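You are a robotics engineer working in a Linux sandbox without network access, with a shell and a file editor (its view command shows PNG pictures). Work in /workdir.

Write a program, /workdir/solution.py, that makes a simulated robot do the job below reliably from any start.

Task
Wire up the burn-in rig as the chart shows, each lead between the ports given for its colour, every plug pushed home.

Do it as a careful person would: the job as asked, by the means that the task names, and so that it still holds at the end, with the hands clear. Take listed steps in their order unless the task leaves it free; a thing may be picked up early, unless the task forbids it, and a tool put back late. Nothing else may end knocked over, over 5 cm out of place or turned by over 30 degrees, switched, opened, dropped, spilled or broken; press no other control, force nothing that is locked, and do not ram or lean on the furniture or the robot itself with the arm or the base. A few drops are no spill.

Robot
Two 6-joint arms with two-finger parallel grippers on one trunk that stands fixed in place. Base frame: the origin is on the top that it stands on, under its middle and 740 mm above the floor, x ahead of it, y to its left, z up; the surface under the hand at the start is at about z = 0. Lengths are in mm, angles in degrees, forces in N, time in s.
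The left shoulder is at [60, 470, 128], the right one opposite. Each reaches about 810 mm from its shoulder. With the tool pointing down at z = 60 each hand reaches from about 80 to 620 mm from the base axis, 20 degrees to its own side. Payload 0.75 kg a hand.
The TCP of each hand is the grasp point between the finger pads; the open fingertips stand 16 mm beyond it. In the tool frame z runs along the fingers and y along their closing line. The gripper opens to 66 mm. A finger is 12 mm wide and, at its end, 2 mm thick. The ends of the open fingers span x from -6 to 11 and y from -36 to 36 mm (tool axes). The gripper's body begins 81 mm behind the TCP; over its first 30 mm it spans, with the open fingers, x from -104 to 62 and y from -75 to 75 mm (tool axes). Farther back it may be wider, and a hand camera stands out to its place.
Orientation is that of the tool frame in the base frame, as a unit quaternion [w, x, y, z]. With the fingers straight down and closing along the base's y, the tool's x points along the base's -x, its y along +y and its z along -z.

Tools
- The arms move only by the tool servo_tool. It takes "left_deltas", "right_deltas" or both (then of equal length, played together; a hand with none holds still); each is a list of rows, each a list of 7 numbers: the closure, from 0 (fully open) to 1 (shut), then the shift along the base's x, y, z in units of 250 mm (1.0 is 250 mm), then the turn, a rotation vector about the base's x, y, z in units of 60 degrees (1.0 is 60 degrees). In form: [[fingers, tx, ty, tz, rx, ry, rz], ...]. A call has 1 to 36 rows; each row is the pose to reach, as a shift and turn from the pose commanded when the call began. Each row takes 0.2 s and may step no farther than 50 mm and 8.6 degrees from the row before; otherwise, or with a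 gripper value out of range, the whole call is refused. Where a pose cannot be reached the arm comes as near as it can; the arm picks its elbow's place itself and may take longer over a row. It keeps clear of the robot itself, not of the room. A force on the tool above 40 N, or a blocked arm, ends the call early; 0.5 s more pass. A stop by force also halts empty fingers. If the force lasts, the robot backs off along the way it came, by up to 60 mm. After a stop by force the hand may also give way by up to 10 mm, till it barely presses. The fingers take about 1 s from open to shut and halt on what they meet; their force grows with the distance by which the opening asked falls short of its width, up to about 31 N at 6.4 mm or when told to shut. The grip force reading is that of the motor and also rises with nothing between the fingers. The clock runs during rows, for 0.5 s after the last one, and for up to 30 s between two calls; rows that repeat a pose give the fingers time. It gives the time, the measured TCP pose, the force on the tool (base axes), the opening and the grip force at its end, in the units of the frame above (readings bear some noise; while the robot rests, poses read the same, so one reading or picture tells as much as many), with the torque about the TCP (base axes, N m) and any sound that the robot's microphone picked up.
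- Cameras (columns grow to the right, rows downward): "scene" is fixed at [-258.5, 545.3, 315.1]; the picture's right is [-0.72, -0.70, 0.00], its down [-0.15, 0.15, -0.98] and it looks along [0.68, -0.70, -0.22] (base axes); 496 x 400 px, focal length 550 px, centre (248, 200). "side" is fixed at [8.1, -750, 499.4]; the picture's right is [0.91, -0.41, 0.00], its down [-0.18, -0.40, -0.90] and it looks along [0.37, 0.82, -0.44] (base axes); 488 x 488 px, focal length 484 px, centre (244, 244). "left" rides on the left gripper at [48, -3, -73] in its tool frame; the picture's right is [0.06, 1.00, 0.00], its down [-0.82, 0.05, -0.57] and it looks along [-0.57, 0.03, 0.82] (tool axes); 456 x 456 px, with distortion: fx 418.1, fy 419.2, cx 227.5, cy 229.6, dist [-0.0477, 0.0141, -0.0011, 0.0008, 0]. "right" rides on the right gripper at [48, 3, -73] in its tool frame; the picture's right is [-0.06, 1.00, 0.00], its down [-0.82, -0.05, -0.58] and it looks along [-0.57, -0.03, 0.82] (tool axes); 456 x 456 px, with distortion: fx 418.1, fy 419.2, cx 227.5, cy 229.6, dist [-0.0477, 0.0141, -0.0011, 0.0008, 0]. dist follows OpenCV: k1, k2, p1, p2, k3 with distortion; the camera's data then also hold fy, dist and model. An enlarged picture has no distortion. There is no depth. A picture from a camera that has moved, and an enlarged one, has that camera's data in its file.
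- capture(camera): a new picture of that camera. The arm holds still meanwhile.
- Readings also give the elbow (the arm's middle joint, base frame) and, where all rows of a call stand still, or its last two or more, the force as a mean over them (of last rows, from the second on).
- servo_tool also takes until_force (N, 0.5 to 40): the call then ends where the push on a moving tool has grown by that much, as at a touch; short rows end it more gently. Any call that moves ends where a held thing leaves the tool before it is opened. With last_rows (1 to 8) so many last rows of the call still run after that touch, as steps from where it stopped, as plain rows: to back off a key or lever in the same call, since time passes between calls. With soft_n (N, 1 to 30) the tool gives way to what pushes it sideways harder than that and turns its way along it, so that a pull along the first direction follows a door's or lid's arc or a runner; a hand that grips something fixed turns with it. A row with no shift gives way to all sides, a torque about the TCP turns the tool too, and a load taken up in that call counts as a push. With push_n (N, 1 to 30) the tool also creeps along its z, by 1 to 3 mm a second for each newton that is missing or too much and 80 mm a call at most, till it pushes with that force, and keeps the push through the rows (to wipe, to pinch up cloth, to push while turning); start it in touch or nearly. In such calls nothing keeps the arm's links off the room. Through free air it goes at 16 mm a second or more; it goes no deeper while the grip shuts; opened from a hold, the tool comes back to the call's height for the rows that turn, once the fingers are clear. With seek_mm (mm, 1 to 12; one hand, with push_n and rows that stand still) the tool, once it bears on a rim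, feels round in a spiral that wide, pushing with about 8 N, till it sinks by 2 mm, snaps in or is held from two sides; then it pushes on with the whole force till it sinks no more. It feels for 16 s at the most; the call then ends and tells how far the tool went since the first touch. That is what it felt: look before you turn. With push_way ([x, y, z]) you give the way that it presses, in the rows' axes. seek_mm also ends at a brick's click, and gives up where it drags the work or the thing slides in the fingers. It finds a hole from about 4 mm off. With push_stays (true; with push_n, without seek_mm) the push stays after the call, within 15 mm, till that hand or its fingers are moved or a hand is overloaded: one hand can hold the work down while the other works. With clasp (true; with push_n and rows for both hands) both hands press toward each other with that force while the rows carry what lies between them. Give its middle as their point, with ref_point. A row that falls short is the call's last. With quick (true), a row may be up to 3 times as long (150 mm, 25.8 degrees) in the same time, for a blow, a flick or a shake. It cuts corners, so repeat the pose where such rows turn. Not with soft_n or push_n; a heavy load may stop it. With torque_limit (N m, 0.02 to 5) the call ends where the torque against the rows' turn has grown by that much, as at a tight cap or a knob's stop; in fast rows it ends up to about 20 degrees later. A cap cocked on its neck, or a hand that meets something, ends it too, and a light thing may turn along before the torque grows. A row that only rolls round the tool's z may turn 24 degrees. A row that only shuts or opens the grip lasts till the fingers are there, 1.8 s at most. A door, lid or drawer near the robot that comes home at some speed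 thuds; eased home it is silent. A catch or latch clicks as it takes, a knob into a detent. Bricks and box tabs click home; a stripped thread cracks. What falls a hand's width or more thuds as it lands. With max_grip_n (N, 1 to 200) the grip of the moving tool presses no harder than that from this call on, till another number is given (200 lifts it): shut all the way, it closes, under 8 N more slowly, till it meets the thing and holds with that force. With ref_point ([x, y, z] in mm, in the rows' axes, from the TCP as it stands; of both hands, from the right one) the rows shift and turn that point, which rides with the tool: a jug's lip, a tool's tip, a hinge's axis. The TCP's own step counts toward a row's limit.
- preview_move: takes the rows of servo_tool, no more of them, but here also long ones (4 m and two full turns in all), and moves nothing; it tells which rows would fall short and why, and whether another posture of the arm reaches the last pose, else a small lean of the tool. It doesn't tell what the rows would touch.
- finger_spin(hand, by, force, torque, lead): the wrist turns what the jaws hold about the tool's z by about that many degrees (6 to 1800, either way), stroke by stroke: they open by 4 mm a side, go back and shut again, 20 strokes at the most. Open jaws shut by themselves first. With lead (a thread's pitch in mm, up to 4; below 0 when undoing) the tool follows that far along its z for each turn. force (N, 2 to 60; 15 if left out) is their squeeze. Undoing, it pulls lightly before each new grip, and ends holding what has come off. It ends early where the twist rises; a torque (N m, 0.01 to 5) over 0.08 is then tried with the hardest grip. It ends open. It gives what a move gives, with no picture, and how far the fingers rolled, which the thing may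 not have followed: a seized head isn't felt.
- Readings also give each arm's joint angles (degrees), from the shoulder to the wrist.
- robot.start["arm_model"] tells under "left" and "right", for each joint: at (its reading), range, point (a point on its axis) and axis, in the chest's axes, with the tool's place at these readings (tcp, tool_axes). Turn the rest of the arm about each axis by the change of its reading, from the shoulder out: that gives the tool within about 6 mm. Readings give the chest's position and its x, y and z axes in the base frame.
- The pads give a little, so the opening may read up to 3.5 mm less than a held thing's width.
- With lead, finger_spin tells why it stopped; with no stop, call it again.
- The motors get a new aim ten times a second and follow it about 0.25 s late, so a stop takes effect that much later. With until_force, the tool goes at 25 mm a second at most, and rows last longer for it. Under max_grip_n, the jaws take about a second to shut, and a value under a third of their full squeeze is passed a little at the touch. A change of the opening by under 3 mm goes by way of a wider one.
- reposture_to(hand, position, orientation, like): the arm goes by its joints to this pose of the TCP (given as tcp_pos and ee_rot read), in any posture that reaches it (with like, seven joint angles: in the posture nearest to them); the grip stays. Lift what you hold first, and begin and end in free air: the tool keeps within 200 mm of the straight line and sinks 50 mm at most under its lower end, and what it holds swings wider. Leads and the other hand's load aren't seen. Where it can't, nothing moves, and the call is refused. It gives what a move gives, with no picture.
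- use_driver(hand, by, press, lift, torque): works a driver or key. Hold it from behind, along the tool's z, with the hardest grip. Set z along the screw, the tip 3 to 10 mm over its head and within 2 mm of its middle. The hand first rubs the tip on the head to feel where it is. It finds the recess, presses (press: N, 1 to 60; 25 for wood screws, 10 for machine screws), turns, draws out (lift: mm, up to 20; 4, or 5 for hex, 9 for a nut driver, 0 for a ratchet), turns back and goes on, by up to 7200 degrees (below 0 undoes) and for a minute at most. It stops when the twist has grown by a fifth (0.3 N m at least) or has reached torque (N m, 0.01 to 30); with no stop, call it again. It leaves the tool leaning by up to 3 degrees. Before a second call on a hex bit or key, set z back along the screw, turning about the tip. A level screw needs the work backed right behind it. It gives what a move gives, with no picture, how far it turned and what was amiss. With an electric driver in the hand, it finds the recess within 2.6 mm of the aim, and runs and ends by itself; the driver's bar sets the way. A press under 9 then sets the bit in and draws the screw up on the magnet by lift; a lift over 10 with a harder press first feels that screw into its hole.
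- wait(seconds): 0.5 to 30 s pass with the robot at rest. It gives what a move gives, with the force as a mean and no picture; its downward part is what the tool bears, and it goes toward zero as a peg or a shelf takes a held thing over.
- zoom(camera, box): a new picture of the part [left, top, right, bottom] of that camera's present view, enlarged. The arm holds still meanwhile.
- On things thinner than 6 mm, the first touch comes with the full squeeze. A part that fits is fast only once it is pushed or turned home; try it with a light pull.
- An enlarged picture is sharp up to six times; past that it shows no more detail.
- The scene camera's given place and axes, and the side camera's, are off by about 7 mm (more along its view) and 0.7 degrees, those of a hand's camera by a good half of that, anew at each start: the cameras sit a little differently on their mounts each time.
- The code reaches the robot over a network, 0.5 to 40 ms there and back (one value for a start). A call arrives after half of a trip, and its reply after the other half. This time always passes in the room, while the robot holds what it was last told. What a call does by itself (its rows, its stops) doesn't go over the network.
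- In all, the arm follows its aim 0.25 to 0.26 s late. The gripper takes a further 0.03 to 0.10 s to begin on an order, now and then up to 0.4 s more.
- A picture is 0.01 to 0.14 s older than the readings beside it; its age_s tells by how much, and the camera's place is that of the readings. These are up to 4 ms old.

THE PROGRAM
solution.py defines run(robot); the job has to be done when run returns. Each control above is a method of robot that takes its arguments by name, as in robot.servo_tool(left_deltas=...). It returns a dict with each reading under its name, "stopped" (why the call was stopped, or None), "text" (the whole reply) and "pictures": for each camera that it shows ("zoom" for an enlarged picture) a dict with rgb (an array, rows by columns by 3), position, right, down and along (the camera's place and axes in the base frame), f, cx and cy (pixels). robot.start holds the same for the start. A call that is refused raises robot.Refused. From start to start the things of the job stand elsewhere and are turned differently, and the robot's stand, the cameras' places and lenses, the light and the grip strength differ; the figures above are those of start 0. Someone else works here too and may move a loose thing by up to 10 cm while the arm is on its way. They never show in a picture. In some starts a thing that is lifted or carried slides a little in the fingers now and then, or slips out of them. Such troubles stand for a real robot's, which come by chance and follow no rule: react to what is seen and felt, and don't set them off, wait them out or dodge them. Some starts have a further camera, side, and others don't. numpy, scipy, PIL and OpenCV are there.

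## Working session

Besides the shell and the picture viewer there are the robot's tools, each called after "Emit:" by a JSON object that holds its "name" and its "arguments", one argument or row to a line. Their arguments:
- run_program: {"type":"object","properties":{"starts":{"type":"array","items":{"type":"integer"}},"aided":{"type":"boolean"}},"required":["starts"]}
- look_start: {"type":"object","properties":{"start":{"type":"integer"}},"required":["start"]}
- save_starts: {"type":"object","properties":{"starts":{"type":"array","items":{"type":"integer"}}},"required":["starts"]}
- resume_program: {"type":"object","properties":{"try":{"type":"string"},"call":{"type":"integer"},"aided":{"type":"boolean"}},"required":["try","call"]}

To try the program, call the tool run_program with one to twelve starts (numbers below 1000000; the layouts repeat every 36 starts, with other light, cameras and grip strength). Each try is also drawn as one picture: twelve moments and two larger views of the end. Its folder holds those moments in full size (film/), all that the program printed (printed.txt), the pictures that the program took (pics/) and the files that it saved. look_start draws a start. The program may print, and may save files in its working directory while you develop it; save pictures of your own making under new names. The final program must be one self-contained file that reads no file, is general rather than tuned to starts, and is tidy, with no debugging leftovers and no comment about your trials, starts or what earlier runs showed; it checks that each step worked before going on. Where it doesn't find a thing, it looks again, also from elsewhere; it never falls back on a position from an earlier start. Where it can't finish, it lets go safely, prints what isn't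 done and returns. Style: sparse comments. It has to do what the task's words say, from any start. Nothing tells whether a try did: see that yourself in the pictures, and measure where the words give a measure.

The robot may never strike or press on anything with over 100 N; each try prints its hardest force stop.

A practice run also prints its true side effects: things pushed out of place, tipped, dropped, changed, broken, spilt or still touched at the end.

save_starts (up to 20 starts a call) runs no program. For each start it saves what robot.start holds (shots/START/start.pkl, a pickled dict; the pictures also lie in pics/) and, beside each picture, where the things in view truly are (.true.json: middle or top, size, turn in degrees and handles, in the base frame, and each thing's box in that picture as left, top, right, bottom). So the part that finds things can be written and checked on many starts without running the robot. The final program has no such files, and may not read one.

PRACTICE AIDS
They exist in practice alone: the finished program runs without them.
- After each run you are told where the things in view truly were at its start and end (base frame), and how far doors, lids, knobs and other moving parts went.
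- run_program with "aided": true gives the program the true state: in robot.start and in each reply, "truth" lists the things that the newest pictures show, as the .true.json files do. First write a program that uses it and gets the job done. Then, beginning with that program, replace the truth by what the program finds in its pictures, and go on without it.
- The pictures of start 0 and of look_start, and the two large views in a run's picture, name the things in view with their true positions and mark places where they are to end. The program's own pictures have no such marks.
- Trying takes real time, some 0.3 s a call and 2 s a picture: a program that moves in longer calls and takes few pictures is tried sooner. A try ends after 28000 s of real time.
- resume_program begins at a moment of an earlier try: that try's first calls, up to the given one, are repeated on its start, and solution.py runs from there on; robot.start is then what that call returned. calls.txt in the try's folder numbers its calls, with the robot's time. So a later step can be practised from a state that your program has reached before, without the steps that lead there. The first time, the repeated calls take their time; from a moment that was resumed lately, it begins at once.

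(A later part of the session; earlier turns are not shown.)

```bash
cd /workdir && cat src/d_plug.py src/e_clutter.py
```

```text
class Plug:
    """A plug at pose T: origin where the metal tip leaves the body, x along the tip, y across the wide side."""

    def __init__(self, colour, kind, T):
        self.colour, self.kind, self.T = colour, kind, T
        self.length, self.width, self.height, self.radius, self.tip = PLUGS[kind]
        self.core = np.array([self.length, self.width, self.height]) / 2 - self.radius
        self.centre = -X * self.length / 2
        self.middle, self.tail = carry(T, [self.centre, -X * (self.length + BOOT)])
        self.spine = carry(T, np.linspace(0, -self.length, 4)[:, None] * X)[:, :2]
        self.yaw = np.degrees(np.arctan2(T[1, 0], T[0, 0]))
        self.on_edge = 'usb' in kind and abs(T[2, 1]) > 0.7
        self.match = self.fill = 0.0

    def at(self, T):
        return Plug(self.colour, self.kind, T)

    def lying(self, place, yaw):
        R = turn(Z * yaw)
        return self.at(pose([*place[:2], self.height / 2] - R @ self.centre, R))

    def shifted(self, d):
        """Its pose after a small move about its middle, in its own axes."""
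        R = turn(d[3:])
        return self.T @ pose(d[:3] + self.centre - R @ self.centre, R)

    @cached_property
    def skin(self):
        """Points all over its body and boot."""
        P = lattice(np.linspace(-1, 1, 13), *[np.linspace(-1, 1, 5)] * 2).reshape(-1, 3)
        P = P[abs(P).max(1) == 1] * (self.core + self.radius)
        inner = P.clip(-self.core, self.core)
        boot = lattice(-self.length - np.arange(2, BOOT + 1, 2), (-2, 2), (-2, 2)).reshape(-1, 3)
        return carry(self.T, np.vstack([self.centre + inner + self.radius * unit(P - inner), boot]))

    def boot_radius(self, x):
        return np.interp(x + self.length, [-BOOT, 0], [2.2, 3.2])

    def clearance(self, P):
        """Distance of points in its own frame from its body and boot."""
        out = abs(P - self.centre) - self.core
        body = norm(np.maximum(out, 0)) + np.minimum(out.max(-1), 0) - self.radius
        x = np.clip(P[..., 0], -self.length - BOOT, -self.length)
        return np.minimum(body, norm(P - x[..., None] * X) - self.boot_radius(x))

    def outline(self, eye, step):
        """Points and normals of its outline as seen from eye, all in its own frame."""
        corners = self.centre + self.core * lattice(*[(-1, 1)] * 3).reshape(8, 3)
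        along = unit(self.centre - eye)
        flat = (corners - eye) / ((corners - eye) @ along)[:, None] @ np.linalg.svd([along])[2][1:].T
        a = corners[cv2.convexHull(flat.astype(np.float32), returnPoints=False).ravel()]
        b = np.roll(a, -1, 0)
        n = unit(np.cross(a - eye, b - eye))
        n *= np.sign(((a - self.centre) * n).sum(1, keepdims=True))
        points, normals = [a], [unit(n + np.roll(n, 1, 0))]
        for k, count in enumerate(np.ceil(norm(b - a) / step).astype(int)):
            points.append(a[k] + (b[k] - a[k]) * (np.arange(count)[:, None] + 0.5) / count)
            normals.append(np.tile(n[k], (count, 1)))
        normals = np.vstack(normals)
        points = np.vstack(points) + self.radius * normals
        x = np.arange(-self.length - BOOT + 1, -self.length - 1, step)[:, None]
        for side in unit(np.cross([X, -X], eye)):
            points = np.vstack([points, x * X + self.boot_radius(x) * side])
            normals = np.vstack([normals, 0 * x + side])
        rays = (points + normals)[:, None] + unit(points - eye)[:, None] * np.arange(-21, 22, 3)[:, None]
        free = self.clearance(rays).min(1) > 0.5
        return points[free], normals[free]

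    def edges(self, view, reach):
        """Outline points, where the picture shows them within reach mm, and their normals in mm per pixel."""
        P, N = self.outline(carry(inverse(self.T), view.T[:3, 3]), 1.2)
        uv = view.px(carry(self.T, P))
        n = view.px(carry(self.T, P + N)) - uv
        shown = view.shows(uv + n) & view.shows(uv - n)
        P, uv, n = P[shown], uv[shown], n[shown]
        steps = np.linspace(-reach, reach, 41)
        fall = -np.gradient(sample(view.contrast(self.colour), uv[:, None] + steps[:, None] * n[:, None]), steps, axis=1)
        k = (fall * (1 - 0.5 * (steps / reach) ** 2)).argmax(1).clip(1, 39)
        before, top, after = (fall[np.arange(len(k)), k + i] for i in (-1, 0, 1))
        uv = uv + n * (steps[k] + peak(before, top, after).clip(-1, 1) * reach / 20)[:, None]
        return P, uv, n / norm(n)[:, None] ** 2 * ramp(top, 0.08, 0.4)[:, None]

    def fitted(self, views, spread, reaches=(3.5, 2, 1.2)):
        """The plug moved, by about spread at most, to where its outline meets the edges in the views."""
        d, plug = np.zeros(6), self
        for reach in reaches:
            edges = [plug.edges(view, reach) for view in views]

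            def misses(d):
                T = self.shifted(d)
                return np.concatenate([((v.px(carry(T, P)) - uv) * n).sum(1) for v, (P, uv, n) in zip(views, edges)])

            miss = misses(d)
            J = np.array([misses(d + e) - miss for e in np.eye(6) * 0.05]).T / 0.05
            prior = np.diag((0.5 / np.array(spread)) ** 2)
            for scale in reach * np.array([0.6, 0.4, 0.3, 0.2, 0.2, 0.2]):
                W = J.T / (1 + (miss / scale) ** 2)
                step = -np.linalg.solve(W @ J + prior, W @ miss + prior @ d)
                d, miss = d + step, miss + J @ step
            plug = self.at(self.shifted(d))
        sharp = np.concatenate([norm(n) > 0 for _, _, n in edges])
        plug.match = (sharp & (abs(miss) < 0.5)).sum() / max(len(miss), 30)
        plug.fill = plug.filled(views)
        return plug

    def filled(self, views):
        """How much of its body shows in its colour, where nothing else is in front, without spilling over."""
        P = carry(self.T, self.centre + self.core * lattice(np.linspace(-1, 1, 9), *[(-1, 0, 1)] * 2).reshape(-1, 3))
        own = sum(sample(v.paints[self.colour], v.px(P)) @ v.shows(v.px(P)) for v in views)
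        bare = sum(sample(v.bare, v.px(P)) @ v.shows(v.px(P)) for v in views)
        spill = []
        for view in views:
            points, normals = self.outline(carry(inverse(self.T), view.T[:3, 3]), 3)
            uv = view.px(carry(self.T, points + 4.5 * normals))
            spill.extend(sample(view.paints[self.colour], uv)[view.shows(uv)])
        return min(own / max(own + bare, 0.5 * len(P)), 1.2 - 2 * sum(spill) / max(len(spill), 1))


def spot(views, colour, kind, place, roll=0):
    """The best match for a plug lying near a place, and its score."""
    plug = Plug(colour, kind, np.eye(4))
    z = (plug.width if roll else plug.height) / 2
    grid = lattice(np.arange(-plug.length - BOOT, 5, 2), np.arange(-16, 16.1, 1.6), [0]).reshape(-1, 3)
    turns = np.array([turn(Z * yaw) for yaw in range(0, 360, 12)])
    shifts = lattice(*[np.arange(-8, 9, 2)] * 2, [z]).reshape(-1, 3) + [*place[:2], 0]
    cells = (grid - plug.centre) @ turns.transpose(0, 2, 1)
    cells = (cells[:, None, :, :2] + (shifts[:, None, :2] - place[:2]) + 48)[..., ::-1].astype(np.float32)
    score = weight = 0
    for view in views:
        uv = view.px(lattice(*[np.arange(-48, 49)] * 2, [z])[:, :, 0] + [*place[:2], 0])
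        shown = view.shows(uv)
        seen = shown[34:63, 34:63].mean()
        if seen < 0.5:
            continue
        rays = (view.T[:3, 3] - shifts.mean(0)) @ turns
        rays = grid[:, None] + (rays / rays[:, 2:])[:, None, None] * np.linspace(-z + 1.5, z - 1.5, 3)[:, None]
        gap = plug.clearance(rays @ turn(X * roll)).min(-1)
        inside, around = ramp(gap, 0.5, -1) * np.where(grid[:, 0] < -plug.length - 2, 2, 1), ramp(gap, 0, 1.5) * (gap < 4)
        own, bare = (sample(sample(image, uv) * shown, cells) for image in (view.paints[colour], view.bare))
        score = score + ((own - bare) @ inside[..., None] - own @ around[..., None])[..., 0] / inside.sum(1).mean()
        weight += seen
    if not weight:
        return plug, 0.0
    k, j = np.unravel_index(score.argmax(), score.shape)
    return plug.at(pose(shifts[j] - turns[k] @ plug.centre, turns[k] @ turn(X * roll))), score[k, j] / weight


def blobs(views, colour, middle, reach):
    """Places on the bench where the views show a lump of this colour."""
    grid = lattice(np.arange(max(middle[0] - reach, -420), min(middle[0] + reach, -8), 1.5),
                   np.arange(middle[1] - reach, middle[1] + reach, 1.5), [5])[:, :, 0]
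    total = count = 0
    for view in views:
        uv = view.px(grid)
        shown = view.shows(uv) * ramp(unit(view.T[:3, 3] - grid)[..., 2], 0.4, 0.6)
        total, count = total + sample(view.paints[colour], uv) * shown, count + shown
    paint = total / np.maximum(count, 0.8)
    lumps = cv2.GaussianBlur(paint, (0, 0), 3.5) - cv2.GaussianBlur(paint, (0, 0), 12)
    tops = (lumps == ndimage.maximum_filter(lumps, 13)) & (lumps > 0.26)
    return grid[tops][np.argsort(-lumps[tops])][:6]


def best_views(views, place):
    around = place + lattice((-15, 15), (-15, 15), [0])
    return sorted(views, key=lambda view: -view.merit(around).mean())[:3]


def find_plugs(views, colour, kinds, middle, reach, known):
    """The plugs of this colour within reach of a place, the surest first. Those known may still be there."""
    found = [p.fitted(best_views(views, p.middle), [4, 4, 1, 5, 3, 10]) for p in known]
    sure = [p for p in found if p.match * p.fill > 0.82]
    for place in blobs(views, colour, middle, reach) if len(sure) < len(kinds) else []:
        if len(sure) < len(kinds) and all(norm(place - p.middle) > 15 for p in sure):
            near = best_views(views, place)
            spots = [spot(near, colour, kind, place, roll) for kind in set(kinds) for roll in (0, 90)[:1 + ('usb' in kind)]]
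            fits = [plug.fitted(near, [5, 5, 1, 5, 3, 10]) for plug, score in spots if score > 0.3]
            found += fits
            sure += [p for p in fits if p.match * p.fill > 0.82][:1]
    plugs = []
    for plug in sorted(found, key=lambda p: 0.08 * p.on_edge - p.match * p.fill):
        if plug.match > 0.45 and plug.fill > 0.6 and all(norm(plug.middle - p.middle) > 13 for p in plugs):
            plugs.append(plug)
    return plugs


def cable_points(views, colour, grid, pixels, plugs):
    """The points of the grid that lie in the middle of a cable of this colour in the views."""
    values = []
    for view, uv in zip(views, pixels):
        scale = norm(view.T[:3, 3] - grid.mean(0)) / view.f[0]
        others = np.max([p for c, p in view.paints.items() if c != colour], 0) > 0.5
        blind = view.hidden.copy()
        blind[[0, -1]] = blind[:, [0, -1]] = True
        for plug in plugs:
            if plug.colour == colour:
                blind |= view.covered(plug.skin, 1.2 / scale)
        own = (view.paints[colour] > 0.5) & ~blind & ~others
        inside, outside = (cv2.distanceTransform(m.astype(np.uint8), cv2.DIST_L2, 5) * scale for m in (own, ~own))
        blind |= cv2.dilate((inside > 5).astype(np.uint8), np.ones([int(11 / scale)] * 2)) > 0
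        value = np.clip(cv2.GaussianBlur(np.minimum(inside - outside, 1.8), (0, 0), 0.8) + 0.3, -4, 2)
        values.append(sample(np.where(blind, 0, np.where(others, np.maximum(value, -0.3), value)), uv))
    values = np.array(values)
    kept = np.flatnonzero((values.sum(0) > 2.4 + 0.2 * len(views)) & ((values > 1.2).sum(0) >= 2))
    score, votes = values[:, kept].sum(0), values[:, kept] > 0.5
    wins = np.zeros(len(kept))
    for view, uv, vote in zip(views, pixels, votes):
        best = np.zeros(view.grey.shape, np.float32)
        at = tuple(np.rint(uv[kept][vote]).astype(int).T[::-1])
        np.maximum.at(best, at, score[vote])
        wins[vote] += score[vote] > 0.87 * cv2.dilate(best, np.ones((5, 5)))[at]
    points = grid[kept[wins >= np.maximum(2, votes.sum(0) - 1)]]
    tree = KDTree(points)
    count, pieces = connected_components(tree.sparse_distance_matrix(tree, 3))
    spans = np.array([norm(np.ptp(points[pieces == k], axis=0)) for k in range(count)])
    return points[spans[pieces] > 9]


def above(T):
    """Where a hand comes down from to this pose."""
    return moved(T, -24 * T[:3, 2] + 12 * Z)


class Grasp:
    """Where the hand goes to take hold of something, how wide it opens, and how much speaks against it.

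    The fingers come down run mm ahead of the place and slide to it; they draw what they hold back before they lift it.
    """

    def __init__(self, place, yaw, tilt, low=1.0, gap=25.0, run=0):
        R = attitude(tilt, yaw)
        pad = np.array([*place[:2], low + (TIP_BACK - TIP_FRONT) / 2 * abs(R[2, 0])])
        self.T = pose(pad - R @ [(TIP_FRONT + TIP_BACK) / 2, 0, TIP_Z], R)
        self.yaw, self.tilt, self.low, self.gap, self.run = yaw, tilt, low, gap, run
        self.back = self.harm = self.cost = 0

    def hindrance(self, points, radii, weights):
        """For each point, how badly the fingers would meet it: from brushing it aside to catching it."""
        x, y, z = ((points - self.T[:3, 3]) @ self.T[:3, :3]).T
        depth = np.maximum(TIP_Z - z, 0)
        beside = np.maximum(TIP_FRONT - x, x - TIP_BACK) - WIDENING * depth
        met = ramp(np.maximum(beside - 0.7, z - TIP_Z) - radii, 0.5, -1.2)
        out = abs(y) - self.gap / 2
        return met * (weights * ramp(out - THICKENING * depth - radii, 1.5, -2) + 5 * ramp(out, 1.8, 0))


class Clutter:
    """What lies around a place: points along the cables' middles, and the plugs."""

    def __init__(self, views, middle, plugs, reach=70):
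        self.plugs = plugs
        grid = lattice(np.arange(middle[0] - reach, min(middle[0] + reach, -12)),
                       np.arange(middle[1] - reach, middle[1] + reach), np.arange(CABLE, 34)).reshape(-1, 3)
        pixels = [view.px(grid).astype(np.float32) for view in views]
        cables = [cable_points(views, colour, grid, pixels, plugs) for colour in COLOURS]
        colours, points = np.repeat(COLOURS, [len(c) for c in cables]), np.vstack(cables)
        real = np.ones(len(points), bool)
        for plug in plugs:
            local = carry(inverse(plug.T), points)
            real &= plug.clearance(local) > np.where(colours == plug.colour, 1.4, 0.3)
            metal = norm(np.maximum(abs(local - X * plug.tip / 2) - np.r_[plug.tip, HOLES[plug.kind]] / 2, 0))
            real &= ~np.isin(colours, ['black', 'white']) | (metal > 0.5)
        self.colours, self.points = colours[real], points[real]

    def obstacles(self, plug):
        """The points near a plug that are not its own, their radii, and how bad it is to brush them."""
        local = carry(inverse(plug.T), self.points)
        behind = -local[:, 0] - plug.length
        own = (self.colours == plug.colour) & (behind > -1) & (abs(local[:, 1]) < 5 + 0.25 * behind)
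        parts = [(self.points[~own], CABLE, 0.8)]
        parts += [(p.skin, *((1, 12) if p.middle[2] > 19 else (0, 1.5))) for p in self.plugs if p is not plug]
        table = np.vstack([np.c_[points, np.tile(rest, (len(points), 1))] for points, *rest in parts])
        table = table[abs((table[:, :3] - plug.middle) @ turn(Z * plug.yaw)[:, 1]) < 36]
        return table[:, :3], table[:, 3], table[:, 4]

    def grasps(self, plug):
        """Ways to take the plug by its body, the best first. Sliding fingers push aside a cable that lies over it."""
        points, radii, weights = self.obstacles(plug)
        width, height = (plug.height, plug.width) if plug.on_edge else (plug.width, plug.height)
        ahead, across, _ = axes = turn(Z * plug.yaw).T
        x, y, z = axes @ (points - plug.T[:3, 3]).T
        on_top = (abs(y) < width / 2 + 1) & (x < plug.tip + 1) & (z > 1.5)
        solid = radii < CABLE
        firm = solid | (points[:, 2] < plug.middle[2] - 0.5)
        tilts = (3, 10) if plug.on_edge else (25, 15, 32, 3)
        spots = [*product((0, -5, 5), (0, 1.8, 3.3), [0]), *product([0], [0], (-45, -35, -26, -18, 18, 26, 35))]
        found = []
        for tilt, flip, (along, high, run), left, right in product(tilts, (0, 180), spots, (6, 4, 2.5), (6, 4, 2.5)):
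            place = carry(plug.T, plug.centre + along * X)
            grasp = Grasp(place + across * (left - right) / 2, plug.yaw + flip, tilt,
                          max(place[2] - height / 2 - 0.5, 0) + 0.8 + high, width + left + right, run)
            stages = [(run, 1), *((run * share, firm) for share in (0, 0.33, 0.67) if run)]
            if run < 0 or (on_top & (x > along - plug.length / 2)).any() or plug.T[0, 3] > -plug.tip:
                grasp.back = plug.length / 2 - along + plug.tip + 4
                stages += [(-grasp.back * share, solid) for share in (0.5, 1)]
            harm = np.max([count * grasp.hindrance(points - at * ahead, radii, weights) for at, count in stages], 0)
            grasp.harm = np.sort(np.r_[0, 0, 0, harm])[-3:].mean()
            grasp.cost = (grasp.harm + 0.012 * abs(tilt - tilts[0]) + flip / 120 + 0.06 * abs(along)
                          + (0.12 + 0.008 * tilt) * high + 0.03 * ((6 - left) ** 2 + (6 - right) ** 2)
                          + 0.6 * (run != 0) + abs(run) / 80 + grasp.back / 80)
            found.append(grasp)
        return sorted(found, key=lambda g: g.cost)
```

```bash
cd /workdir && cat src/f_bench.py
```

```text
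ALONG = np.arange(0, LEAD + 1, 10)


def blend(views, images, P):
    """What the images show at some points, going mostly by the nearest and steepest view; 0 where none does."""
    total, weight = 0, 1e-9
    for view, image in zip(views, images):
        share = view.merit(P)[..., None] ** 8
        total, weight = total + share * sample(image, view.px(P)), weight + share
    return total / weight


def trace(views, a, b):
    """Points along the cable from plug a to plug b."""
    grid = lattice(np.arange(-420, -4, 2), np.arange(-450, 470, 2), [0])[:, :, 0]
    grid[..., 2] = np.max([np.interp(norm((grid - p.tail)[..., :2]), [0, 40, 110], [p.tail[2], 0.75 * p.tail[2], 2.5])
                           for p in (a, b)], 0)
    own, bare = blend(views, [np.dstack([v.paints[a.colour], v.bare]) for v in views], grid).reshape(-1, 2).T
    cost = 0.1 + 2 * (1 - own) ** 2 + 25 * bare ** 4
    node = np.arange(len(cost)).reshape(grid.shape[:2])
    i = np.concatenate([n.ravel() for n in (node[:-1], node[:, :-1], node[:-1, :-1], node[:-1, 1:])])
    j = np.concatenate([n.ravel() for n in (node[1:], node[:, 1:], node[1:, 1:], node[1:, :-1])])
    grid = grid.reshape(-1, 3)
    first, last = (norm((grid - p.tail)[:, :2]).argmin() for p in (a, b))
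    graph = coo_matrix(((cost[i] + cost[j]) * norm(grid[i] - grid[j]), (i, j)), [len(cost)] * 2)
    onward = dijkstra(graph, directed=False, indices=last, return_predecessors=True)[1]
    path = [first]
    while path[-1] != last:
        path.append(onward[path[-1]])
    return grid[path]


def evened(points):
    """A cable's course on the bench, with a point for each entry of ALONG."""
    points = ndimage.gaussian_filter1d(points[:, :2], 2, axis=0, mode='nearest')
    length = np.r_[0, np.cumsum(norm(np.diff(points, axis=0)))]
    return np.transpose([np.interp(ALONG / LEAD * length[-1], length, x) for x in points.T])


def towed(course, goal):
    """A cable's course once its first point is drawn to goal: it straightens only as far as it has to."""
    spans = np.maximum(norm(course - goal), 1e-6)
    k = min((ALONG[:len(course)] < spans).sum(), len(course) - 1)
    return np.vstack([np.linspace(goal, goal + (course[k] - goal) * min(1, ALONG[k] / spans[k]), k + 1), course[k + 1:]])


def trailing(course, plug):
    """A cable's course once the plug at its start has been carried to a new place."""
    stub = plug.tail[:2] - ALONG[:4, None] * plug.T[:2, 0]
    return np.vstack([stub[:3], towed(course[3:], stub[3])])


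def distance(points, course):
    """How near each point comes to a course."""
    start, step = course[:-1], np.diff(course, axis=0)
    offset = points[..., None, :] - start
    share = ((offset * step).sum(-1) / np.maximum(norm(step) ** 2, 1e-6)).clip(0, 1)
    return norm(offset - share[..., None] * step).min(-1)


def encloses(outline, point):
    return cv2.pointPolygonTest(outline.astype(np.float32), (float(point[0]), float(point[1])), False) > 0


def covers(course, plug):
    return ramp(distance(plug.spine, course), 26, 8).mean()


def crowds(other, plug):
    """How much another plug is in the way of the fingers; one in a port is up where they are thick."""
    gap = distance(plug.spine[1:], np.array([other.spine[0], other.tail[:2]])).min() - (plug.width + other.width) / 2
    return 3 * ramp(gap, 26, 14) if other.middle[2] > 19 else 1.5 * ramp(gap, 12, 3)


class Bench:
    """What is known of the leads: the loose plugs, those in their ports, and how the cables run."""

    def __init__(self):
        self.loose, self.seated, self.courses, self.above = [], {}, {}, set()

    def open_ports(self, colour):
        return [port for port in CHART[colour] if port not in self.seated]

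    def plugs(self, colour=None):
        return [p for p in [*self.seated.values(), *self.loose] if colour in (None, p.colour)]

    def missing(self):
        return [colour for colour in COLOURS if len(self.plugs(colour)) < 2]

    def note(self, views, middle, reach):
        """Bring the list of loose plugs up to date around a place."""
        old, self.loose = self.loose, []
        for colour in filter(self.open_ports, COLOURS):
            kinds = [PORTS[port][0] for port in self.open_ports(colour)]
            known = [p for p in old if p.colour == colour]
            shown = [p for p in known if norm(p.middle[:2] - middle[:2]) < reach
                     and sum(v.shows(v.px(p.skin)).mean() for v in views) > 0.9]
            found = find_plugs(views, colour, kinds, middle, reach, shown)
            found += [p for p in known if p not in shown and all(norm(p.middle - q.middle) > 13 for q in found)]
            for kind in sorted(set(kinds)):
                self.loose += [p for p in found if p.kind == kind][:kinds.count(kind)]

    def follow_cables(self, views):
        """Trace every lead whose ends are known, and see which lies on which."""
        hides = {}
        for colour in set(COLOURS) - set(self.missing()):
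            points = trace(views, *self.plugs(colour))
            self.courses[colour] = evened(points)
            for other in set(COLOURS) - {colour}:
                own, foreign = blend(views, [np.dstack([v.paints[colour], v.paints[other]]) for v in views], points).T
                hides[other, colour] = np.maximum(foreign - own, 0).sum()
        self.above = {(a, b) for (a, b), amount in hides.items() if amount > hides.get((b, a), 0) + 1}

    def course(self, plug):
        """The plug's cable, from the plug on."""
        course = self.courses.get(plug.colour, plug.tail[:2] - ALONG[:, None] * plug.T[:2, 0])
        return course if norm(course[0] - plug.tail[:2]) < norm(course[-1] - plug.tail[:2]) else course[::-1]

    def take(self, plug):
        self.courses[plug.colour] = self.course(plug)
        self.loose.remove(plug)

    def put(self, plug, port=None):
        self.courses[plug.colour] = trailing(self.courses[plug.colour], plug)
        if port:
            self.seated[port] = plug
        else:
            self.loose.append(plug)

    def ways(self, colour):
        """Each order in which the loose plugs of a lead can go to its open ports."""
        plugs = [p for p in self.loose if p.colour == colour]
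        return [list(zip(order, ports))
                for order, ports in product(permutations(plugs), permutations(self.open_ports(colour), len(plugs)))
                if plugs and all(plug.kind == PORTS[port][0] for plug, port in zip(order, ports))]

    def snare(self, loop, course, plugs):
        """How bad it is that a finished loop lies around just one end of a lead, so that the two would interlock."""
        apart = abs(sum(PORTS[a][1] - PORTS[b][1] for a, b in zip(CHART[loop], CHART[plugs[0].colour]))) / 2
        return (0.25 + 3 * ramp(apart, 190, 270)) * (sum(encloses(course, p.tail) for p in plugs) == 1)

    def harms(self, moves, direct):
        """How much harder these moves would make it to deal with each lead."""
        colour, harm = moves[0][0].colour, dict.fromkeys(COLOURS, 0.0)
        others = [p for p in self.loose if p.colour != colour]
        course = self.course(moves[0][0])
        for k, (plug, port) in enumerate(moves):
            seated = plug.at(socket(port))
            new = trailing(course, seated)
            for other in others:
                swept = encloses(np.vstack([course[8:], new[:7:-1]]), other.middle)
                harm[other.colour] += 0.4 * swept + 0.5 * crowds(seated, other) + 0.5 * covers(self.course(other), plug)
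            for mate, goal in moves[k + 1:]:
                sides = np.sign([mate.tail[1] - plug.tail[1], mate.tail[1] - PORTS[port][1], PORTS[goal][1] - PORTS[port][1]])
                twists = np.count_nonzero(np.diff(sides))
                harm[colour] += (0.7 * covers(new[:-8], mate) + 0.5 * crowds(seated, mate) + 0.4 * twists ** 2
                                 + ramp(norm(mate.tail - seated.tail), 220, 400) * direct(plug, port))
            course = new[::-1]
        for other in {p.colour for p in others}:
            plugs = [p for p in others if p.colour == other]
            harm[other] += (0.7 * sum(covers(course, p) for p in plugs) + self.snare(colour, course, plugs)
                            + 1.5 * ((other, colour) in self.above))
        return harm

    def next_move(self, direct, setbacks):
        """The plug and port that begin the order of work in which the leads get least in each other's way."""
        plans = {}
        for colour in filter(self.ways, COLOURS):
            options = [(moves[0], self.harms(moves, direct)) for moves in self.ways(colour)]
            plans[colour] = min(options, key=lambda o: sum(o[1].values()) + 0.3 * setbacks[o[0][1]])

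        def cost(order):
            (_, port), _ = plans[order[0]]
            return (sum(plans[a][1][b] for a, b in combinations(order, 2)) + 0.1 * setbacks[port] ** 2
                    + 2 * len(self.open_ports(order[0])))

        return plans[min(permutations(plans), key=cost)[0]][0]

    def trapped(self, plug):
        """How badly the plug's lead would interlock with finished ones if it were taken from where it lies."""
        return sum(self.snare(colour, course, [plug]) for colour, course in self.courses.items()
                   if not self.open_ports(colour) and (colour, plug.colour) in self.above)

    def crowding(self, plug, instead_of=None):
        """How hard it would be to pick up a plug that lay like this."""
        return (sum(2 * covers(course, plug) for colour, course in self.courses.items() if colour != plug.colour)
                + sum(crowds(other, plug) for other in self.plugs() if other is not instead_of))

    def tugs(self, plug):
        """Ways to draw the plug to a clearer place by its cable, the best first: where to pinch, its heading, the pull."""
        course, found = self.course(plug), []
        fast = len(self.open_ports(plug.colour)) == 1
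        others = [c for colour, c in self.courses.items() if colour != plug.colour]
        for k in range(1, 20):
            heading = np.degrees(np.arctan2(*(course[k - 1] - course[k + 1])[::-1]))
            room = min(distance(course[k], c) for c in [*others, course[k + 4:]])
            room = min(room, *(distance(course[k], p.spine) - p.middle[2] for p in self.plugs()))
            for angle, length in product(range(-75, 76, 25), (35, 60, 90, 125)):
                shift = -length * turn(Z * (heading + angle))[:, 0]
                near, far = (towed(part, course[k] + shift[:2]) for part in (course[k::-1], course[k:]))
                yaw = np.degrees(np.arctan2(*(near[-1] - near[-2])[::-1]))
                outcome = plug.lying(near[-1] + (plug.length / 2 + BOOT) * unit(near[-1] - near[-2]), yaw)
                spare = LEAD - ALONG[k] - norm(far[0] - course[-1])
                if norm(near[-1] - course[0]) > 18 and (spare > 50 or not fast) and far[0, 0] < -70:
                    cost = (3 * ramp(room, 22, 6) + self.crowding(outcome, plug) + self.trapped(outcome) + length / 200
                            + covers(far[3:], outcome) + k / 25 + (yaw / 110) ** 2 + ramp(spare, 60, -20))
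                    found.append((cost, course[k], heading, shift))
        return [tug[1:] for tug in sorted(found, key=lambda f: f[0])]

    def places(self, held, port):
        """Ways to lay down the plug that was last taken, on the way to its port, the best first."""
        course, goal = self.courses[held.colour], PORTS[port][1]
        mates = [PORTS[p][1] for p in self.open_ports(held.colour) if p != port]
        ys = np.arange(min(course[0, 1], goal) - 60, max(course[0, 1], goal) + 60, 9)
        for yaws in ((0, -30, 30), (-65, 65), (-100, 100)):
            found = []
            for x, y, yaw in product(range(-262, -39, 17), ys[abs(ys) < 300], yaws):
                plug = held.lying([x, y], yaw)
                new, span = trailing(course, plug), norm(plug.tail[:2] - course[-1])
                if mates or span < LEAD - 80:
                    bend = norm(unit(new[3] - new[8]) - plug.T[:2, 0])
                    slack = ramp(LEAD - norm(np.diff(new, axis=0)).sum(), 20, 120)
                    short = sum(ramp((y - mate) * np.sign(goal - mate), 30, 10) for mate in mates)
                    found.append((self.crowding(plug) + 2 * covers(new[8:], plug) + 0.3 * bend + 0.5 * slack + 0.5 * short
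                                  + abs(yaw) / 200 + norm(new[0] - course[0]) / 600 + ramp(span, 220, 400)
                                  + ramp(x, -75, 25), plug))
            yield from (plug for _, plug in sorted(found, key=lambda f: f[0]))
```

```bash
cd /workdir && cat src/g_job.py; cat dev/x_log.py dev/mk.sh
```

```text
def squared(plug, gap):
    """A plug in the hand's frame once the pads have closed on it, or None if they have closed on something else."""
    fits = [k for k, size in ((1, plug.width), (2, plug.height)) if -2 < gap - size < (-0.2 if 'usb' in plug.kind else 0.3)]
    if not fits:
        return None
    k = max(fits, key=lambda k: abs(plug.T[1, k]))
    ahead = unit(plug.T[:3, 0] * [1, 0, 1])
    side = Y * np.sign(-ahead[0])
    R = np.transpose([ahead, side, np.cross(ahead, side)]) @ turn(X * 90 * (k == 2 and 'usb' in plug.kind))
    return plug.at(pose(plug.middle * [1, 0, 1] - R @ plug.centre, R))


def takes(arm, grasp):
    return headroom(grasp.T, grasp.gap, 3) > -1 and arm.reaches(grasp.T, above(grasp.T))


def serves(arm, held, port):
    """Whether the arm can plug in what it holds like this."""
    T = socket(port) @ inverse(held.T)
    return (held.T[1, 1] > 0.7 and headroom(T, 25, 3) > 0
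            and arm.reaches(moved(T, 6 * X), moved(T, [-45, 0, CARRY_Z - PORT_Z])))


def as_held(plug, grasp):
    return squared(plug.at(inverse(grasp.T) @ plug.T), (plug.height if plug.on_edge else plug.width) - 1)


class Job:
    BLOCKED = 2.2
    # what each hand's camera looks at to cover the bench: x, y, distance, lean, yaw
    STATIONS = {'left': [(-90, 120, 300, 35, -25), (-210, 100, 360, 15, -35), (-190, 290, 360, 12, -10),
                         (-80, 290, 300, 30, 15)],
                'right': [(-90, -20, 300, 35, 25), (-220, -60, 360, 12, 20), (-220, -250, 360, 15, -40),
                          (-90, -290, 300, 28, -15), (-90, -150, 300, 30, 0)]}

    def __init__(self, robot):
        self.robot, self.bench = robot, Bench()
        self.arms = [Arm(robot, 'left'), Arm(robot, 'right')]
        self.out = list(self.arms)
        self.setbacks, self.doubts = dict.fromkeys(PORTS, 0), dict.fromkeys(PORTS, 0)
        self.surveyed, self.doubted = False, None

    def use(self, arm):
        """Take the other arm out of the way."""
        others, self.out = [a for a in self.out if a is not arm], list(self.arms)
        for other in others:
            other.travel(other.base @ pose([260, 390 * other.sign, 220], attitude(0)))
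        self.out = [arm]

    def nearest(self, place):
        return sorted(self.arms, key=lambda arm: -arm.sign * carry(inverse(arm.base), place)[1])

    def view_from(self, arm, T, seated=False):
        arm.travel(T)
        view = arm.look()
        for plug in [] if seated else self.bench.seated.values():
            view.hidden = view.hidden | view.covered(plug.skin, 2)
        return view

    def sweep(self, arm, stations, seated=False):
        """A picture for each station, from as near its direction as the arm can come."""
        self.use(arm)
        arm.closure, views = 0, []
        changes = sorted(product(range(0, 31, 6), range(-75, 76, 15)), key=lambda c: 2.5 * c[0] + abs(c[1]))
        for x, y, distance, lean, yaw in stations:
            poses = (arm.vantage(np.array([x, y, 5]), distance, lean + a, yaw + b) for a, b in changes)
            T = next((T for T in poses if T is not None), None)
            if T is not None:
                views.append(self.view_from(arm, T, seated))
        return views

    def begin(self):
        """Calibrate both arms against the rig, and their cameras against their fingers."""
        first = {arm: [arm.look(self.robot.start['pictures'][arm.side])] for arm in self.arms}
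        for arm, views in first.items():
            for x, y, tilt in ((300, 150, 10), (260, 120, 20), (300, 220, 5), (340, 130, -5), (240, 180, 15)):
                if not arm.fixes:
                    arm.move(pose([x, y * arm.sign, 200], attitude(tilt)), hold=1)
                    views.append(arm.look())
            if not arm.fixes:
                raise Trouble('the rig was not found')
        for arm, views in first.items():
            y = carry(arm.base, [400, 0, 0])[1] + arm.sign * np.array([130, 0, 150, 240, 190])
            for extra in (0, 12, -12):
                views += self.sweep(arm, zip((-60, -90, -150, -80, -40), y, (200, 300, 340, 280, 170),
                                             (52, 38, 25, 30, 25), arm.sign * np.array([-10, -35, 0, 25, -50]) + extra))
                if arm.find_fingers(views):
                    break

    def survey(self, shift=(0, 0, 0, 0, 0)):
        views = []
        for arm in sorted(self.arms, key=lambda a: a not in self.out):
            views += self.sweep(arm, np.add(self.STATIONS[arm.side], np.multiply(shift, [1, arm.sign, 1, 1, arm.sign])))
        self.bench.note(views, [-200, 10], 460)
        self.bench.follow_cables(views)
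        self.surveyed = True
        return views

    def close_ups(self, arm, place, facing):
        """Three pictures of a place from directions far enough apart to show how high things lie."""
        self.use(arm)
        options = [(attitude(lean, yaw)[:, 2], yaw, arm.vantage(place, 175, lean, yaw))
                   for lean in (8, 22, 35, 47, 58) for yaw in range(-120, 121, 20)]
        options = [o for o in options if o[2] is not None]
        if len(options) < 3:
            raise Trouble('it cannot be seen from close by')
        rays, yaws = np.array([o[0] for o in options]), np.array([o[1] for o in options])
        triples = np.array(list(combinations(range(len(options)), 3)))
        a, b, c = rays[triples.T]
        spread = norm(np.cross(b - a, c - a)) / norm(np.array([b - a, c - b, a - c])).max(0)
        merit = 4 * np.minimum(spread, 0.5) + rays[triples, 2].mean(1) * -1.5 - np.ptp(yaws[triples], axis=1) / 400
        merit += (rays[triples] @ attitude(25, facing)[:, 2]).max(1)
        chosen = sorted(triples[merit.argmax()], key=lambda k: yaws[k])
        if abs(yaws[chosen[0]] - facing) < abs(yaws[chosen[2]] - facing):
            chosen.reverse()
        arm.closure = 0
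        views = [self.view_from(arm, options[k][2]) for k in chosen]
        self.bench.note(views, place, 100)
        return views

    def inspect(self, arm, plug):
        """The plug as it lies now, and what is around it."""
        place = plug.middle - 6 * plug.T[:3, 0]
        views = self.close_ups(arm, place, plug.yaw)
        alike = [p for p in self.bench.loose if (p.colour, p.kind) == (plug.colour, plug.kind)]
        now = min(alike, key=lambda p: norm(p.middle - plug.middle), default=None)
        if now is None or norm(now.middle - plug.middle) > 25:
            raise Moved
        return now, Clutter(views, now.middle - 6 * now.T[:3, 0], self.bench.plugs())

    def direct_arm(self, plug, port):
        """An arm that can both take the plug and plug it in, if there is one."""
        for tilt, arm in product((25, 32, 15, 3), self.nearest((plug.middle + socket(port)[:3, 3]) / 2)):
            grasp = Grasp(plug.middle, plug.yaw, tilt)
            if takes(arm, grasp) and serves(arm, as_held(plug, grasp), port):
                return arm
        return None

    def step(self):
        """Bring one plug nearer to its port."""
        begun = any(len(self.bench.open_ports(p.colour)) == 1 for p in self.bench.loose)
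        if not self.surveyed and (not begun or self.bench.missing()):
            self.survey()
            return
        plug, port = self.bench.next_move(lambda *move: self.direct_arm(*move) is not None, self.setbacks)
        arm = self.direct_arm(plug, port) or self.nearest(plug.middle)[0]
        self.setbacks[port] += 0.5
        plug, clutter = self.inspect(arm, plug)
        if (self.direct_arm(plug, port) or arm) is arm:
            self.handle(arm, plug, port, clutter)

    def handle(self, arm, plug, port, clutter):
        """Plug it in if that can be done from here; else move it to where it can, by its body or by its cable."""
        tried, options = set(), []
        for grasp in clutter.grasps(plug):
            entry = moved(grasp.T, grasp.run * turn(Z * plug.yaw)[:, 0])
            if (grasp.yaw, grasp.tilt) not in tried and min(headroom(T, grasp.gap, 3) for T in (entry, grasp.T)) > -1:
                tried.add((grasp.yaw, grasp.tilt))
                if takes(arm, grasp):
                    direct = serves(arm, as_held(plug, grasp), port)
                    options.append((grasp.cost + 1.5 * (not direct), direct, grasp))
        _, direct, grasp = min(options, key=lambda o: o[0], default=(0, False, None))
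        blocked = grasp is None or max(grasp.harm, self.bench.trapped(plug)) + self.doubts[port] > self.BLOCKED
        if (blocked or not direct) and not self.surveyed:
            self.survey()
        elif blocked:
            self.doubts[port] = min(self.doubts[port] - 1.2, 0)
            self.tug(arm, plug)
        else:
            held = self.pick(arm, plug, port, grasp)
            if not (serves(arm, held, port) and self.plug_in(arm, held, port)):
                self.lay_down(arm, held, port)

    def descend(self, arm, T):
        way = T[:3, 2]
        near = moved(T, -14 * way)
        self.surveyed = False
        arm.move(near, speed=45)
        for _ in range(3):
            if abs(between(arm.hand, near)[:3] @ T[:3, 1]) < 0.9:
                break
            arm.arrive(near, way)
        arm.move(T, speed=18)
        if abs(between(arm.hand, T)[2]) > 1.2:
            arm.arrive(T, way, 3)

    def pick(self, arm, plug, port, grasp):
        """Take the plug. Gives it with its pose in the hand's frame."""
        ahead = turn(Z * plug.yaw)[:, 0]
        arm.closure = 1 - (grasp.gap + 14) / GAP
        view = self.view_from(arm, above(grasp.T))
        if self.doubted is None or norm(self.doubted.middle - plug.middle) > 2:
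            now = plug.fitted([view], [3, 3, 0.3, 1, 1, 6])
            if now.match < 0.35 or now.fill < 0.4 or norm(now.middle - plug.middle) > 2.5:
                self.doubted = plug
                raise Moved
        arm.closure = 1 - grasp.gap / GAP
        self.doubts[port] = self.BLOCKED + 0.1
        entry = moved(grasp.T, grasp.run * ahead)
        if grasp.run:
            arm.move(above(entry), speed=80)
        self.descend(arm, entry)
        if grasp.run:
            arm.move(grasp.T, speed=20)
        arm.grip(0)
        if arm.gap > plug.height and not squared(plug.at(inverse(arm.hand) @ plug.T), arm.gap):
            # a cable is caught too: take hold above it
            arm.grip(grasp.gap)
            arm.arrive(moved(grasp.T, 3.5 * Z), Z, 2)
            arm.grip(0)
        held = squared(plug.at(inverse(arm.hand) @ plug.T), arm.gap)
        if not held:
            raise Trouble(f'the fingers closed to {arm.gap} mm on the {plug.colour} plug')
        self.bench.take(plug)
        self.doubts[port] = 0
        clear = moved(arm.hand, -grasp.back * ahead + 1.5 * Z if grasp.back else -6 * ahead + 8 * Z)
        arm.move(clear, moved(clear, 28 * Z), speed=50)
        return held

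    def in_hand(self, arm, held):
        """Look where the plug now sits in the fingers, and correct held by that. Gives the picture, or None if unsure."""
        if arm.gap < 6:
            raise Trouble(f'the {held.colour} plug slipped out of the fingers')
        view = arm.look()
        view.hide_only_pads(arm.gap)
        fits = []
        for pitch, x, z in product((0, -14, 14), (0, 5, -5), (0, -4)):
            guess = held.at(view.hand @ held.shifted(np.array([x, 0, z, 0, pitch, 0])))
            fits.append(guess.fitted([view], [2, 0.5, 2, 1, 8, 1], (3, 1.5, 0.8)))
            if fits[0].match > 0.75:
                break
        plug = max(fits, key=lambda p: p.match + 0.1 * (p is fits[0]))
        if plug.match < 0.45:
            return None
        held.T = inverse(view.hand) @ plug.T
        return view

    def push(self, arm, held, mouth):
        """Put the tip in the mouth of a port and press until the plug snaps home. Says whether it did."""
        def hand_at(x):
            return moved(mouth, x * X) @ inverse(held.T)

        def tip():
            return carry(arm.hand @ held.T, held.tip * X) - mouth[:3, 3]

        for _ in range(5):
            arm.arrive(hand_at(-held.tip - 2), X)
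            if abs(tip()[1:]).max() < 0.6:
                break
        arm.snapped = False
        arm.move(hand_at(4 - held.tip), speed=10, learn=False)
        for force in (3, 6, 9, 12, 15):
            before = tip()[0]
            if arm.snapped and before > held.tip - 0.5:
                break
            arm.press(hand_at(min(before - held.tip + 4, 2)), force * X)
            if tip()[0] - before < 0.5 and (arm.snapped or before < 1 and force > 3):
                break
        return arm.snapped

    def plug_in(self, arm, held, port):
        """Says whether the plug is now home; if not, it is still in the hand."""
        def hand_at(x, z=0):
            return moved(socket(port), [x, 0, z]) @ inverse(held.T)

        mark = next(m for m in MARKS if m.name == port)
        arm.travel(hand_at(-45, CARRY_Z - PORT_Z), speed=120, above=CARRY_Z - 5)
        arm.move(hand_at(-held.tip - 24), hand_at(-held.tip - 14), speed=60, hold=1)
        for offset in ((0, 0, 0), (0, 0, 0.9), (0, 0, -0.9), (0, 1, 0), (0, -1, 0)):
            view = self.in_hand(arm, held)
            if view is None or headroom(hand_at(0), arm.gap, 0) < 0 or arm.posture(hand_at(3), elbow=25) is None:
                break
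            mouth = moved(socket(port), offset)
            uv, score = mark.find(view, 10)
            if score > 0.7:
                steps = view.px(mark.place + mark.axes) - view.px(mark.place)
                mouth = moved(mouth, np.linalg.solve(steps.T, uv - view.px(mark.place)) @ mark.axes)
            if self.push(arm, held, mouth):
                self.bench.put(held.at(socket(port)), port)
                self.let_go(arm)
                return True
            arm.move(hand_at(-held.tip - 14), speed=30, hold=1)
        arm.move(moved(arm.hand, [-15, 0, 25]), speed=60)
        return False

    def let_go(self, arm):
        """Ease off, open the fingers a little and draw them back."""
        if arm.closure == 1:
            arm.send([moved(arm.command, between(arm.command, arm.aim(arm.q, np.zeros(6))) * s) for s in (0.5, 1)])
            arm.grip(arm.gap + 9)
        T = arm.hand
        if T[2, 3] < 70:
            arm.move(moved(T, -16 * T[:3, 2]), above(T), speed=70)

    def lay_down(self, arm, held, port):
        """Lay the plug in a clear place, from where an arm can take it to its port. One on edge is tipped over."""
        rolls = (0,) if abs(held.T[1, 1]) > 0.7 else (54, 126)
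        for plug in self.bench.places(held, port):
            poses = [plug.shifted(np.array([0, 0, 0, roll, 0, 0])) @ inverse(held.T) for roll in rolls]
            poses = [moved(T, Z * max(1.5, 1.5 - headroom(T, arm.gap + 9))) for T in poses]
            poses = [T for T in poses if T[2, 3] < 35 and arm.reaches(T, moved(T, CARRY_Z * Z))]
            if poses and all(self.direct_arm(plug.at(moved(plug.T, [8, y, 0])), port) for y in (-15, 15)):
                break
        else:
            raise Trouble(f'there is no place to lay the {held.colour} plug')
        arm.travel(moved(poses[0], (CARRY_Z - 5) * Z), speed=120, above=CARRY_Z - 5)
        arm.move(moved(poses[0], 13 * Z), speed=90)
        arm.move(poses[0], speed=30)
        self.bench.put(plug)
        self.let_go(arm)

    def tug(self, near, plug):
        """Draw the plug out to a clearer place by its own cable."""
        arms = sorted(self.arms, key=lambda a: a is not near)
        for (place, heading, shift), arm, tilt, flip in product(self.bench.tugs(plug), arms, (3, 18), (0, 180)):
            pinch = Grasp(place, (heading + 90) % 180 - 90 + flip, tilt, -0.5, 15)
            end = moved(pinch.T, shift + 3 * Z)
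            if takes(arm, pinch) and arm.reaches(end, above(end)) and headroom(end, pinch.gap) > 0:
                break
        else:
            raise Trouble(f'there is no way to get at the {plug.colour} plug')
        self.use(arm)
        arm.closure = 1 - pinch.gap / GAP
        arm.travel(above(pinch.T))
        self.descend(arm, pinch.T)
        arm.grip(0)
        if not 0.5 < arm.gap < 3.3:
            raise Trouble(f'the fingers closed to {arm.gap} mm on the {plug.colour} cable')
        arm.move(moved(pinch.T, 3 * Z), end, speed=45)
        self.let_go(arm)
        self.survey()

    def check(self, ports):
        """Look at these ports; a plug that has worked loose in one is put in again. Says whether all were home."""
        for arm in sorted(self.arms, key=lambda a: a not in self.out):
            for port in (p for p in ports if self.nearest(socket(p)[:3, 3])[0] is arm):
                colour = next(c for c in COLOURS if port in CHART[c])
                home, y = Plug(colour, PORTS[port][0], socket(port)), PORTS[port][1]
                views = self.sweep(arm, [(-25, y, 190, 15, -30 * arm.sign), (-15, y, 190, 42, 10 * arm.sign)], seated=True)
                guesses = [home.T, *(moved(home.T, [-4, 0, 0, 0, -pitch, yaw]) for pitch in (0, 9) for yaw in (0, -15, 15))]
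                fits = [home.at(T).fitted(views, [3, 2, 2, 3, 6, 8]) for T in guesses]
                plug = max(fits, key=lambda p: p.match + 0.05 * (p is fits[0]))
                self.bench.seated.pop(port, None)
                if plug.match > 0.5 and plug.T[0, 3] > -1.3 and norm(plug.tail[1:] - home.tail[1:]) < 4:
                    self.bench.seated[port] = home
                elif plug.match > 0.5:
                    self.bench.loose.append(plug)
                    self.handle(arm, plug, port, Clutter(views, plug.middle, self.bench.plugs()))
                    return False
        return all(port in self.bench.seated for port in ports)

    def search(self, attempt):
        """Look for plugs that are unaccounted for: in their ports, from elsewhere, and at each lump of their colour."""
        if self.check([port for port in PORTS if port not in self.bench.seated]) or not self.bench.missing():
            return
        views = self.survey([(0, 0, 0, 0, 0), (45, -40, -50, 20, 15), (-70, 70, 40, 0, -20)][attempt % 3])
        for colour in self.bench.missing():
            for place in blobs(views, colour, [-200, 10], 460)[:3]:
                if colour in self.bench.missing():
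                    self.close_ups(self.nearest(place)[0], place, 60 * (attempt % 3 - 1))

    def recover(self):
        """Put down whatever a hand still holds."""
        self.surveyed = False
        for arm in self.arms:
            if arm.closure == 1 and arm.gap > 0.5 and headroom(arm.hand, arm.gap) > 8:
                T = moved(arm.hand, min(-70 - arm.hand[0, 3], 0) * X)
                with suppress(Trouble, self.robot.Refused):
                    arm.move(T, moved(T, (6 - headroom(T, arm.gap + 9)) * Z), speed=50)
            with suppress(Trouble, self.robot.Refused):
                self.let_go(arm)

    def run(self):
        """Says whether every plug was seen to be home in the end."""
        self.begin()
        searches = 0
        for _ in range(90):
            try:
                if self.bench.loose or not self.bench.courses and not self.surveyed:
                    self.step()
                elif self.bench.missing() and searches < 9:
                    searches += 1
                    self.search(searches - 1)
                elif self.check(list(filter(self.bench.seated.get, PORTS))):
                    return not self.bench.missing()
            except Moved:
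                continue
            except (Trouble, self.robot.Refused) as trouble:
                print('Trying again:', trouble)
                self.recover()
        return False


def run(robot):
    job, done = Job(robot), False
    try:
        done = job.run()
        job.use(None)
    except (Trouble, robot.Refused) as trouble:
        print('Stopped:', trouble)
        job.recover()
    if not done:
        todo = [f'{colour} lead to {port}' for colour in COLOURS for port in job.bench.open_ports(colour)]
        print('Not done:', ', '.join(todo) or 'the last check of the plugs')


import pickle, time, traceback
np.set_printoptions(linewidth=200, suppress=True, precision=1)
_N = [0]; _T0 = time.time(); _CLK = [0]; _JOB = []
def keep(tag, view=None, **kw):
    if view is not None:
        kw.update({k: view.__dict__[k] for k in ('size', 'f', 'c', 'dist', 'T', 'hand', 'q', 'reported')}, rgb=view.rgb.astype(np.uint8))
    with open('log.pkl', 'ab') as f: pickle.dump(dict(tag=tag, **kw), f)
def say(*a):
    with open('say.txt', 'a') as f: _print(f'[{_CLK[0]:.0f}s v{_N[0] - 1}]', *a, file=f)
_print = print
def print(*a): _print(*a); say('!!', *a)
def show(p): return f"{p.colour} {p.kind} {p.middle.round(1).tolist()} y{p.yaw:.0f} r{np.degrees(np.arctan2(p.T[2,1],p.T[2,2])):.0f} p{np.degrees(np.arcsin(p.T[2,0])):.0f} m{p.match:.2f} f{p.fill:.2f}"
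def brief(p): return f"{p.colour[:3]}{p.kind[-1]}({p.middle[0]:.0f},{p.middle[1]:.0f},{p.yaw:.0f}{',EDGE' * bool(p.on_edge)}{f',m{p.match:.2f}' * bool(p.match < .7)})"
def gshow(g): return g and f"tilt {g.tilt} yaw {g.yaw:.0f} low {g.low:.1f} gap {g.gap} run {g.run} back {g.back} cost {g.cost:.1f} harm {g.harm:.1f}"
def dump(ps): return [(p.colour, p.kind, p.T) for p in ps]
def hook(cls, name, before=None, after=None):
    f = getattr(cls, name, None)
    if f is None: return
    def g(self, *a, **k):
        if before: before(self, *a, **k)
        try: r = f(self, *a, **k)
        except Moved:
            if name in ('inspect', 'pick'): say('!! moved in', name)
            raise
        if after: after(self, r, *a, **k)
        return r
    setattr(cls, name, g)
def _look(self, v, *a, **k):
    v.n = _N[0]; keep('view', v, n=_N[0], gap=self.gap, side=self.side, seated=dump(_JOB[0].bench.seated.values())); _N[0] += 1
hook(Job, '__init__', after=lambda s, r, *a: _JOB.append(s))
hook(Arm, 'look', after=_look)
def _sent(self, r, *a, **k):
    _CLK[0] = self.reply['clock']
    extra = [t for t in self.reply['text'].split('\n') if t and not t.startswith(('left', 'right', 'chest', 'clock', 'truth'))]
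    if extra or self.reply['stopped']: say('  text', self.reply['stopped'], extra)
    if norm(self.force) > 30: say('  force', self.force)
    if time.time() - _T0 > 4500: raise SystemExit('too long')
hook(Arm, 'send', after=_sent)
hook(Arm, 'find_fingers', after=lambda s, r, *a: r or say('!! fingers', r))
hook(Arm, 'grip', after=lambda s, r, gap, **k: gap or say('  grip', s.gap, 'low', carry(s.hand, [TIP_BACK, 0, TIP_Z])[2].round(1)))
_H = [None, None]
hook(Arm, 'press', after=lambda s, r, T, F: say('  press', norm(F), between(socket(_H[1]), s.hand @ _H[0].T), s.force))
def _arms(s): keep('arms', arms=[{k: v for k, v in a.__dict__.items() if k not in ('robot', 'reply')} for a in s.arms])
hook(Job, 'begin', after=lambda s, r: (say('begin', s.arms[0].x[:3]), _arms(s)))
def _surv(s, r, *a):
    say('survey', *map(brief, s.bench.loose), *(['!! missing', s.bench.missing()] if s.bench.missing() else []))
    keep('survey', n=_N[0] - 1, views=[v.n for v in r], loose=dump(s.bench.loose), seated=dict(zip(s.bench.seated, dump(s.bench.seated.values()))), courses=s.bench.courses, above=s.bench.above)
hook(Job, 'survey', after=_surv)
hook(Clutter, '__init__', after=lambda s, r, views, *a: setattr(s, 'views', views))
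def _handle(s, arm, plug, port, c):
    say('HANDLE', arm.side, show(plug), port, f'trap {s.bench.trapped(plug):.1f} real {time.time() - _T0:.0f}')
    keep('clutter', n=_N[0] - 1, views=[v.n for v in c.views], points=c.points, colours=c.colours, plugs=dump(c.plugs), target=c.plugs.index(plug))
hook(Job, 'handle', before=_handle)
hook(Job, 'inspect')
hook(Job, 'pick', before=lambda s, arm, plug, port, g: say('  pick', gshow(g)))
hook(Job, 'descend', after=lambda s, r, arm, T, *a: say('  down', T[:3, 3], between(T, arm.hand), arm.force))
def _inh0(s, arm, held): _H[0] = held; held.was = held.T
def _inh(s, r, arm, held):
    d = between(np.eye(4), inverse(held.was) @ held.T)
    say('  in hand', d, '!! unsure' * (r is None), '!! slid' * bool(norm(d[:3]) > 3))
    keep('inhand', n=_N[0] - 1, colour=held.colour, kind=held.kind, before=held.was, after=held.T)
hook(Job, 'in_hand', before=_inh0, after=_inh)
def _pin(s, arm, held, port): _H[:] = held, port
hook(Job, 'push', after=lambda s, r, *a: r or say('  !! push failed'))
hook(Job, 'plug_in', before=_pin, after=lambda s, r, arm, held, port: say('  SEATED' if r else '  !! NOT SEATED', port, len(s.bench.seated)))
hook(Job, 'lay_down', after=lambda s, r, *a: say('  LAY', brief(s.bench.loose[-1]), f'crowding {s.bench.crowding(s.bench.loose[-1], s.bench.loose[-1]):.1f}'))
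hook(Job, 'tug', before=lambda s, arm, plug, *a: say('  TUG'))
hook(Job, 'check', before=lambda s, ports: say('check', len(ports)), after=lambda s, r, *a: say('checked', r))
hook(Job, 'search', before=lambda s, k: say('!! search', k))
_run = run
def run(robot):
    try: _run(robot)
    except SystemExit: say('!! too long')
    except BaseException:
        say('!!', traceback.format_exc()); raise
    say('END real', round(time.time() - _T0))
#!/bin/bash
# usage: mk.sh experiment.py
cd /workdir; cat src/[a-y]_*.py > dev/core.py; cat dev/core.py "$@" > solution.py; python3 -m py_compile solution.py
```

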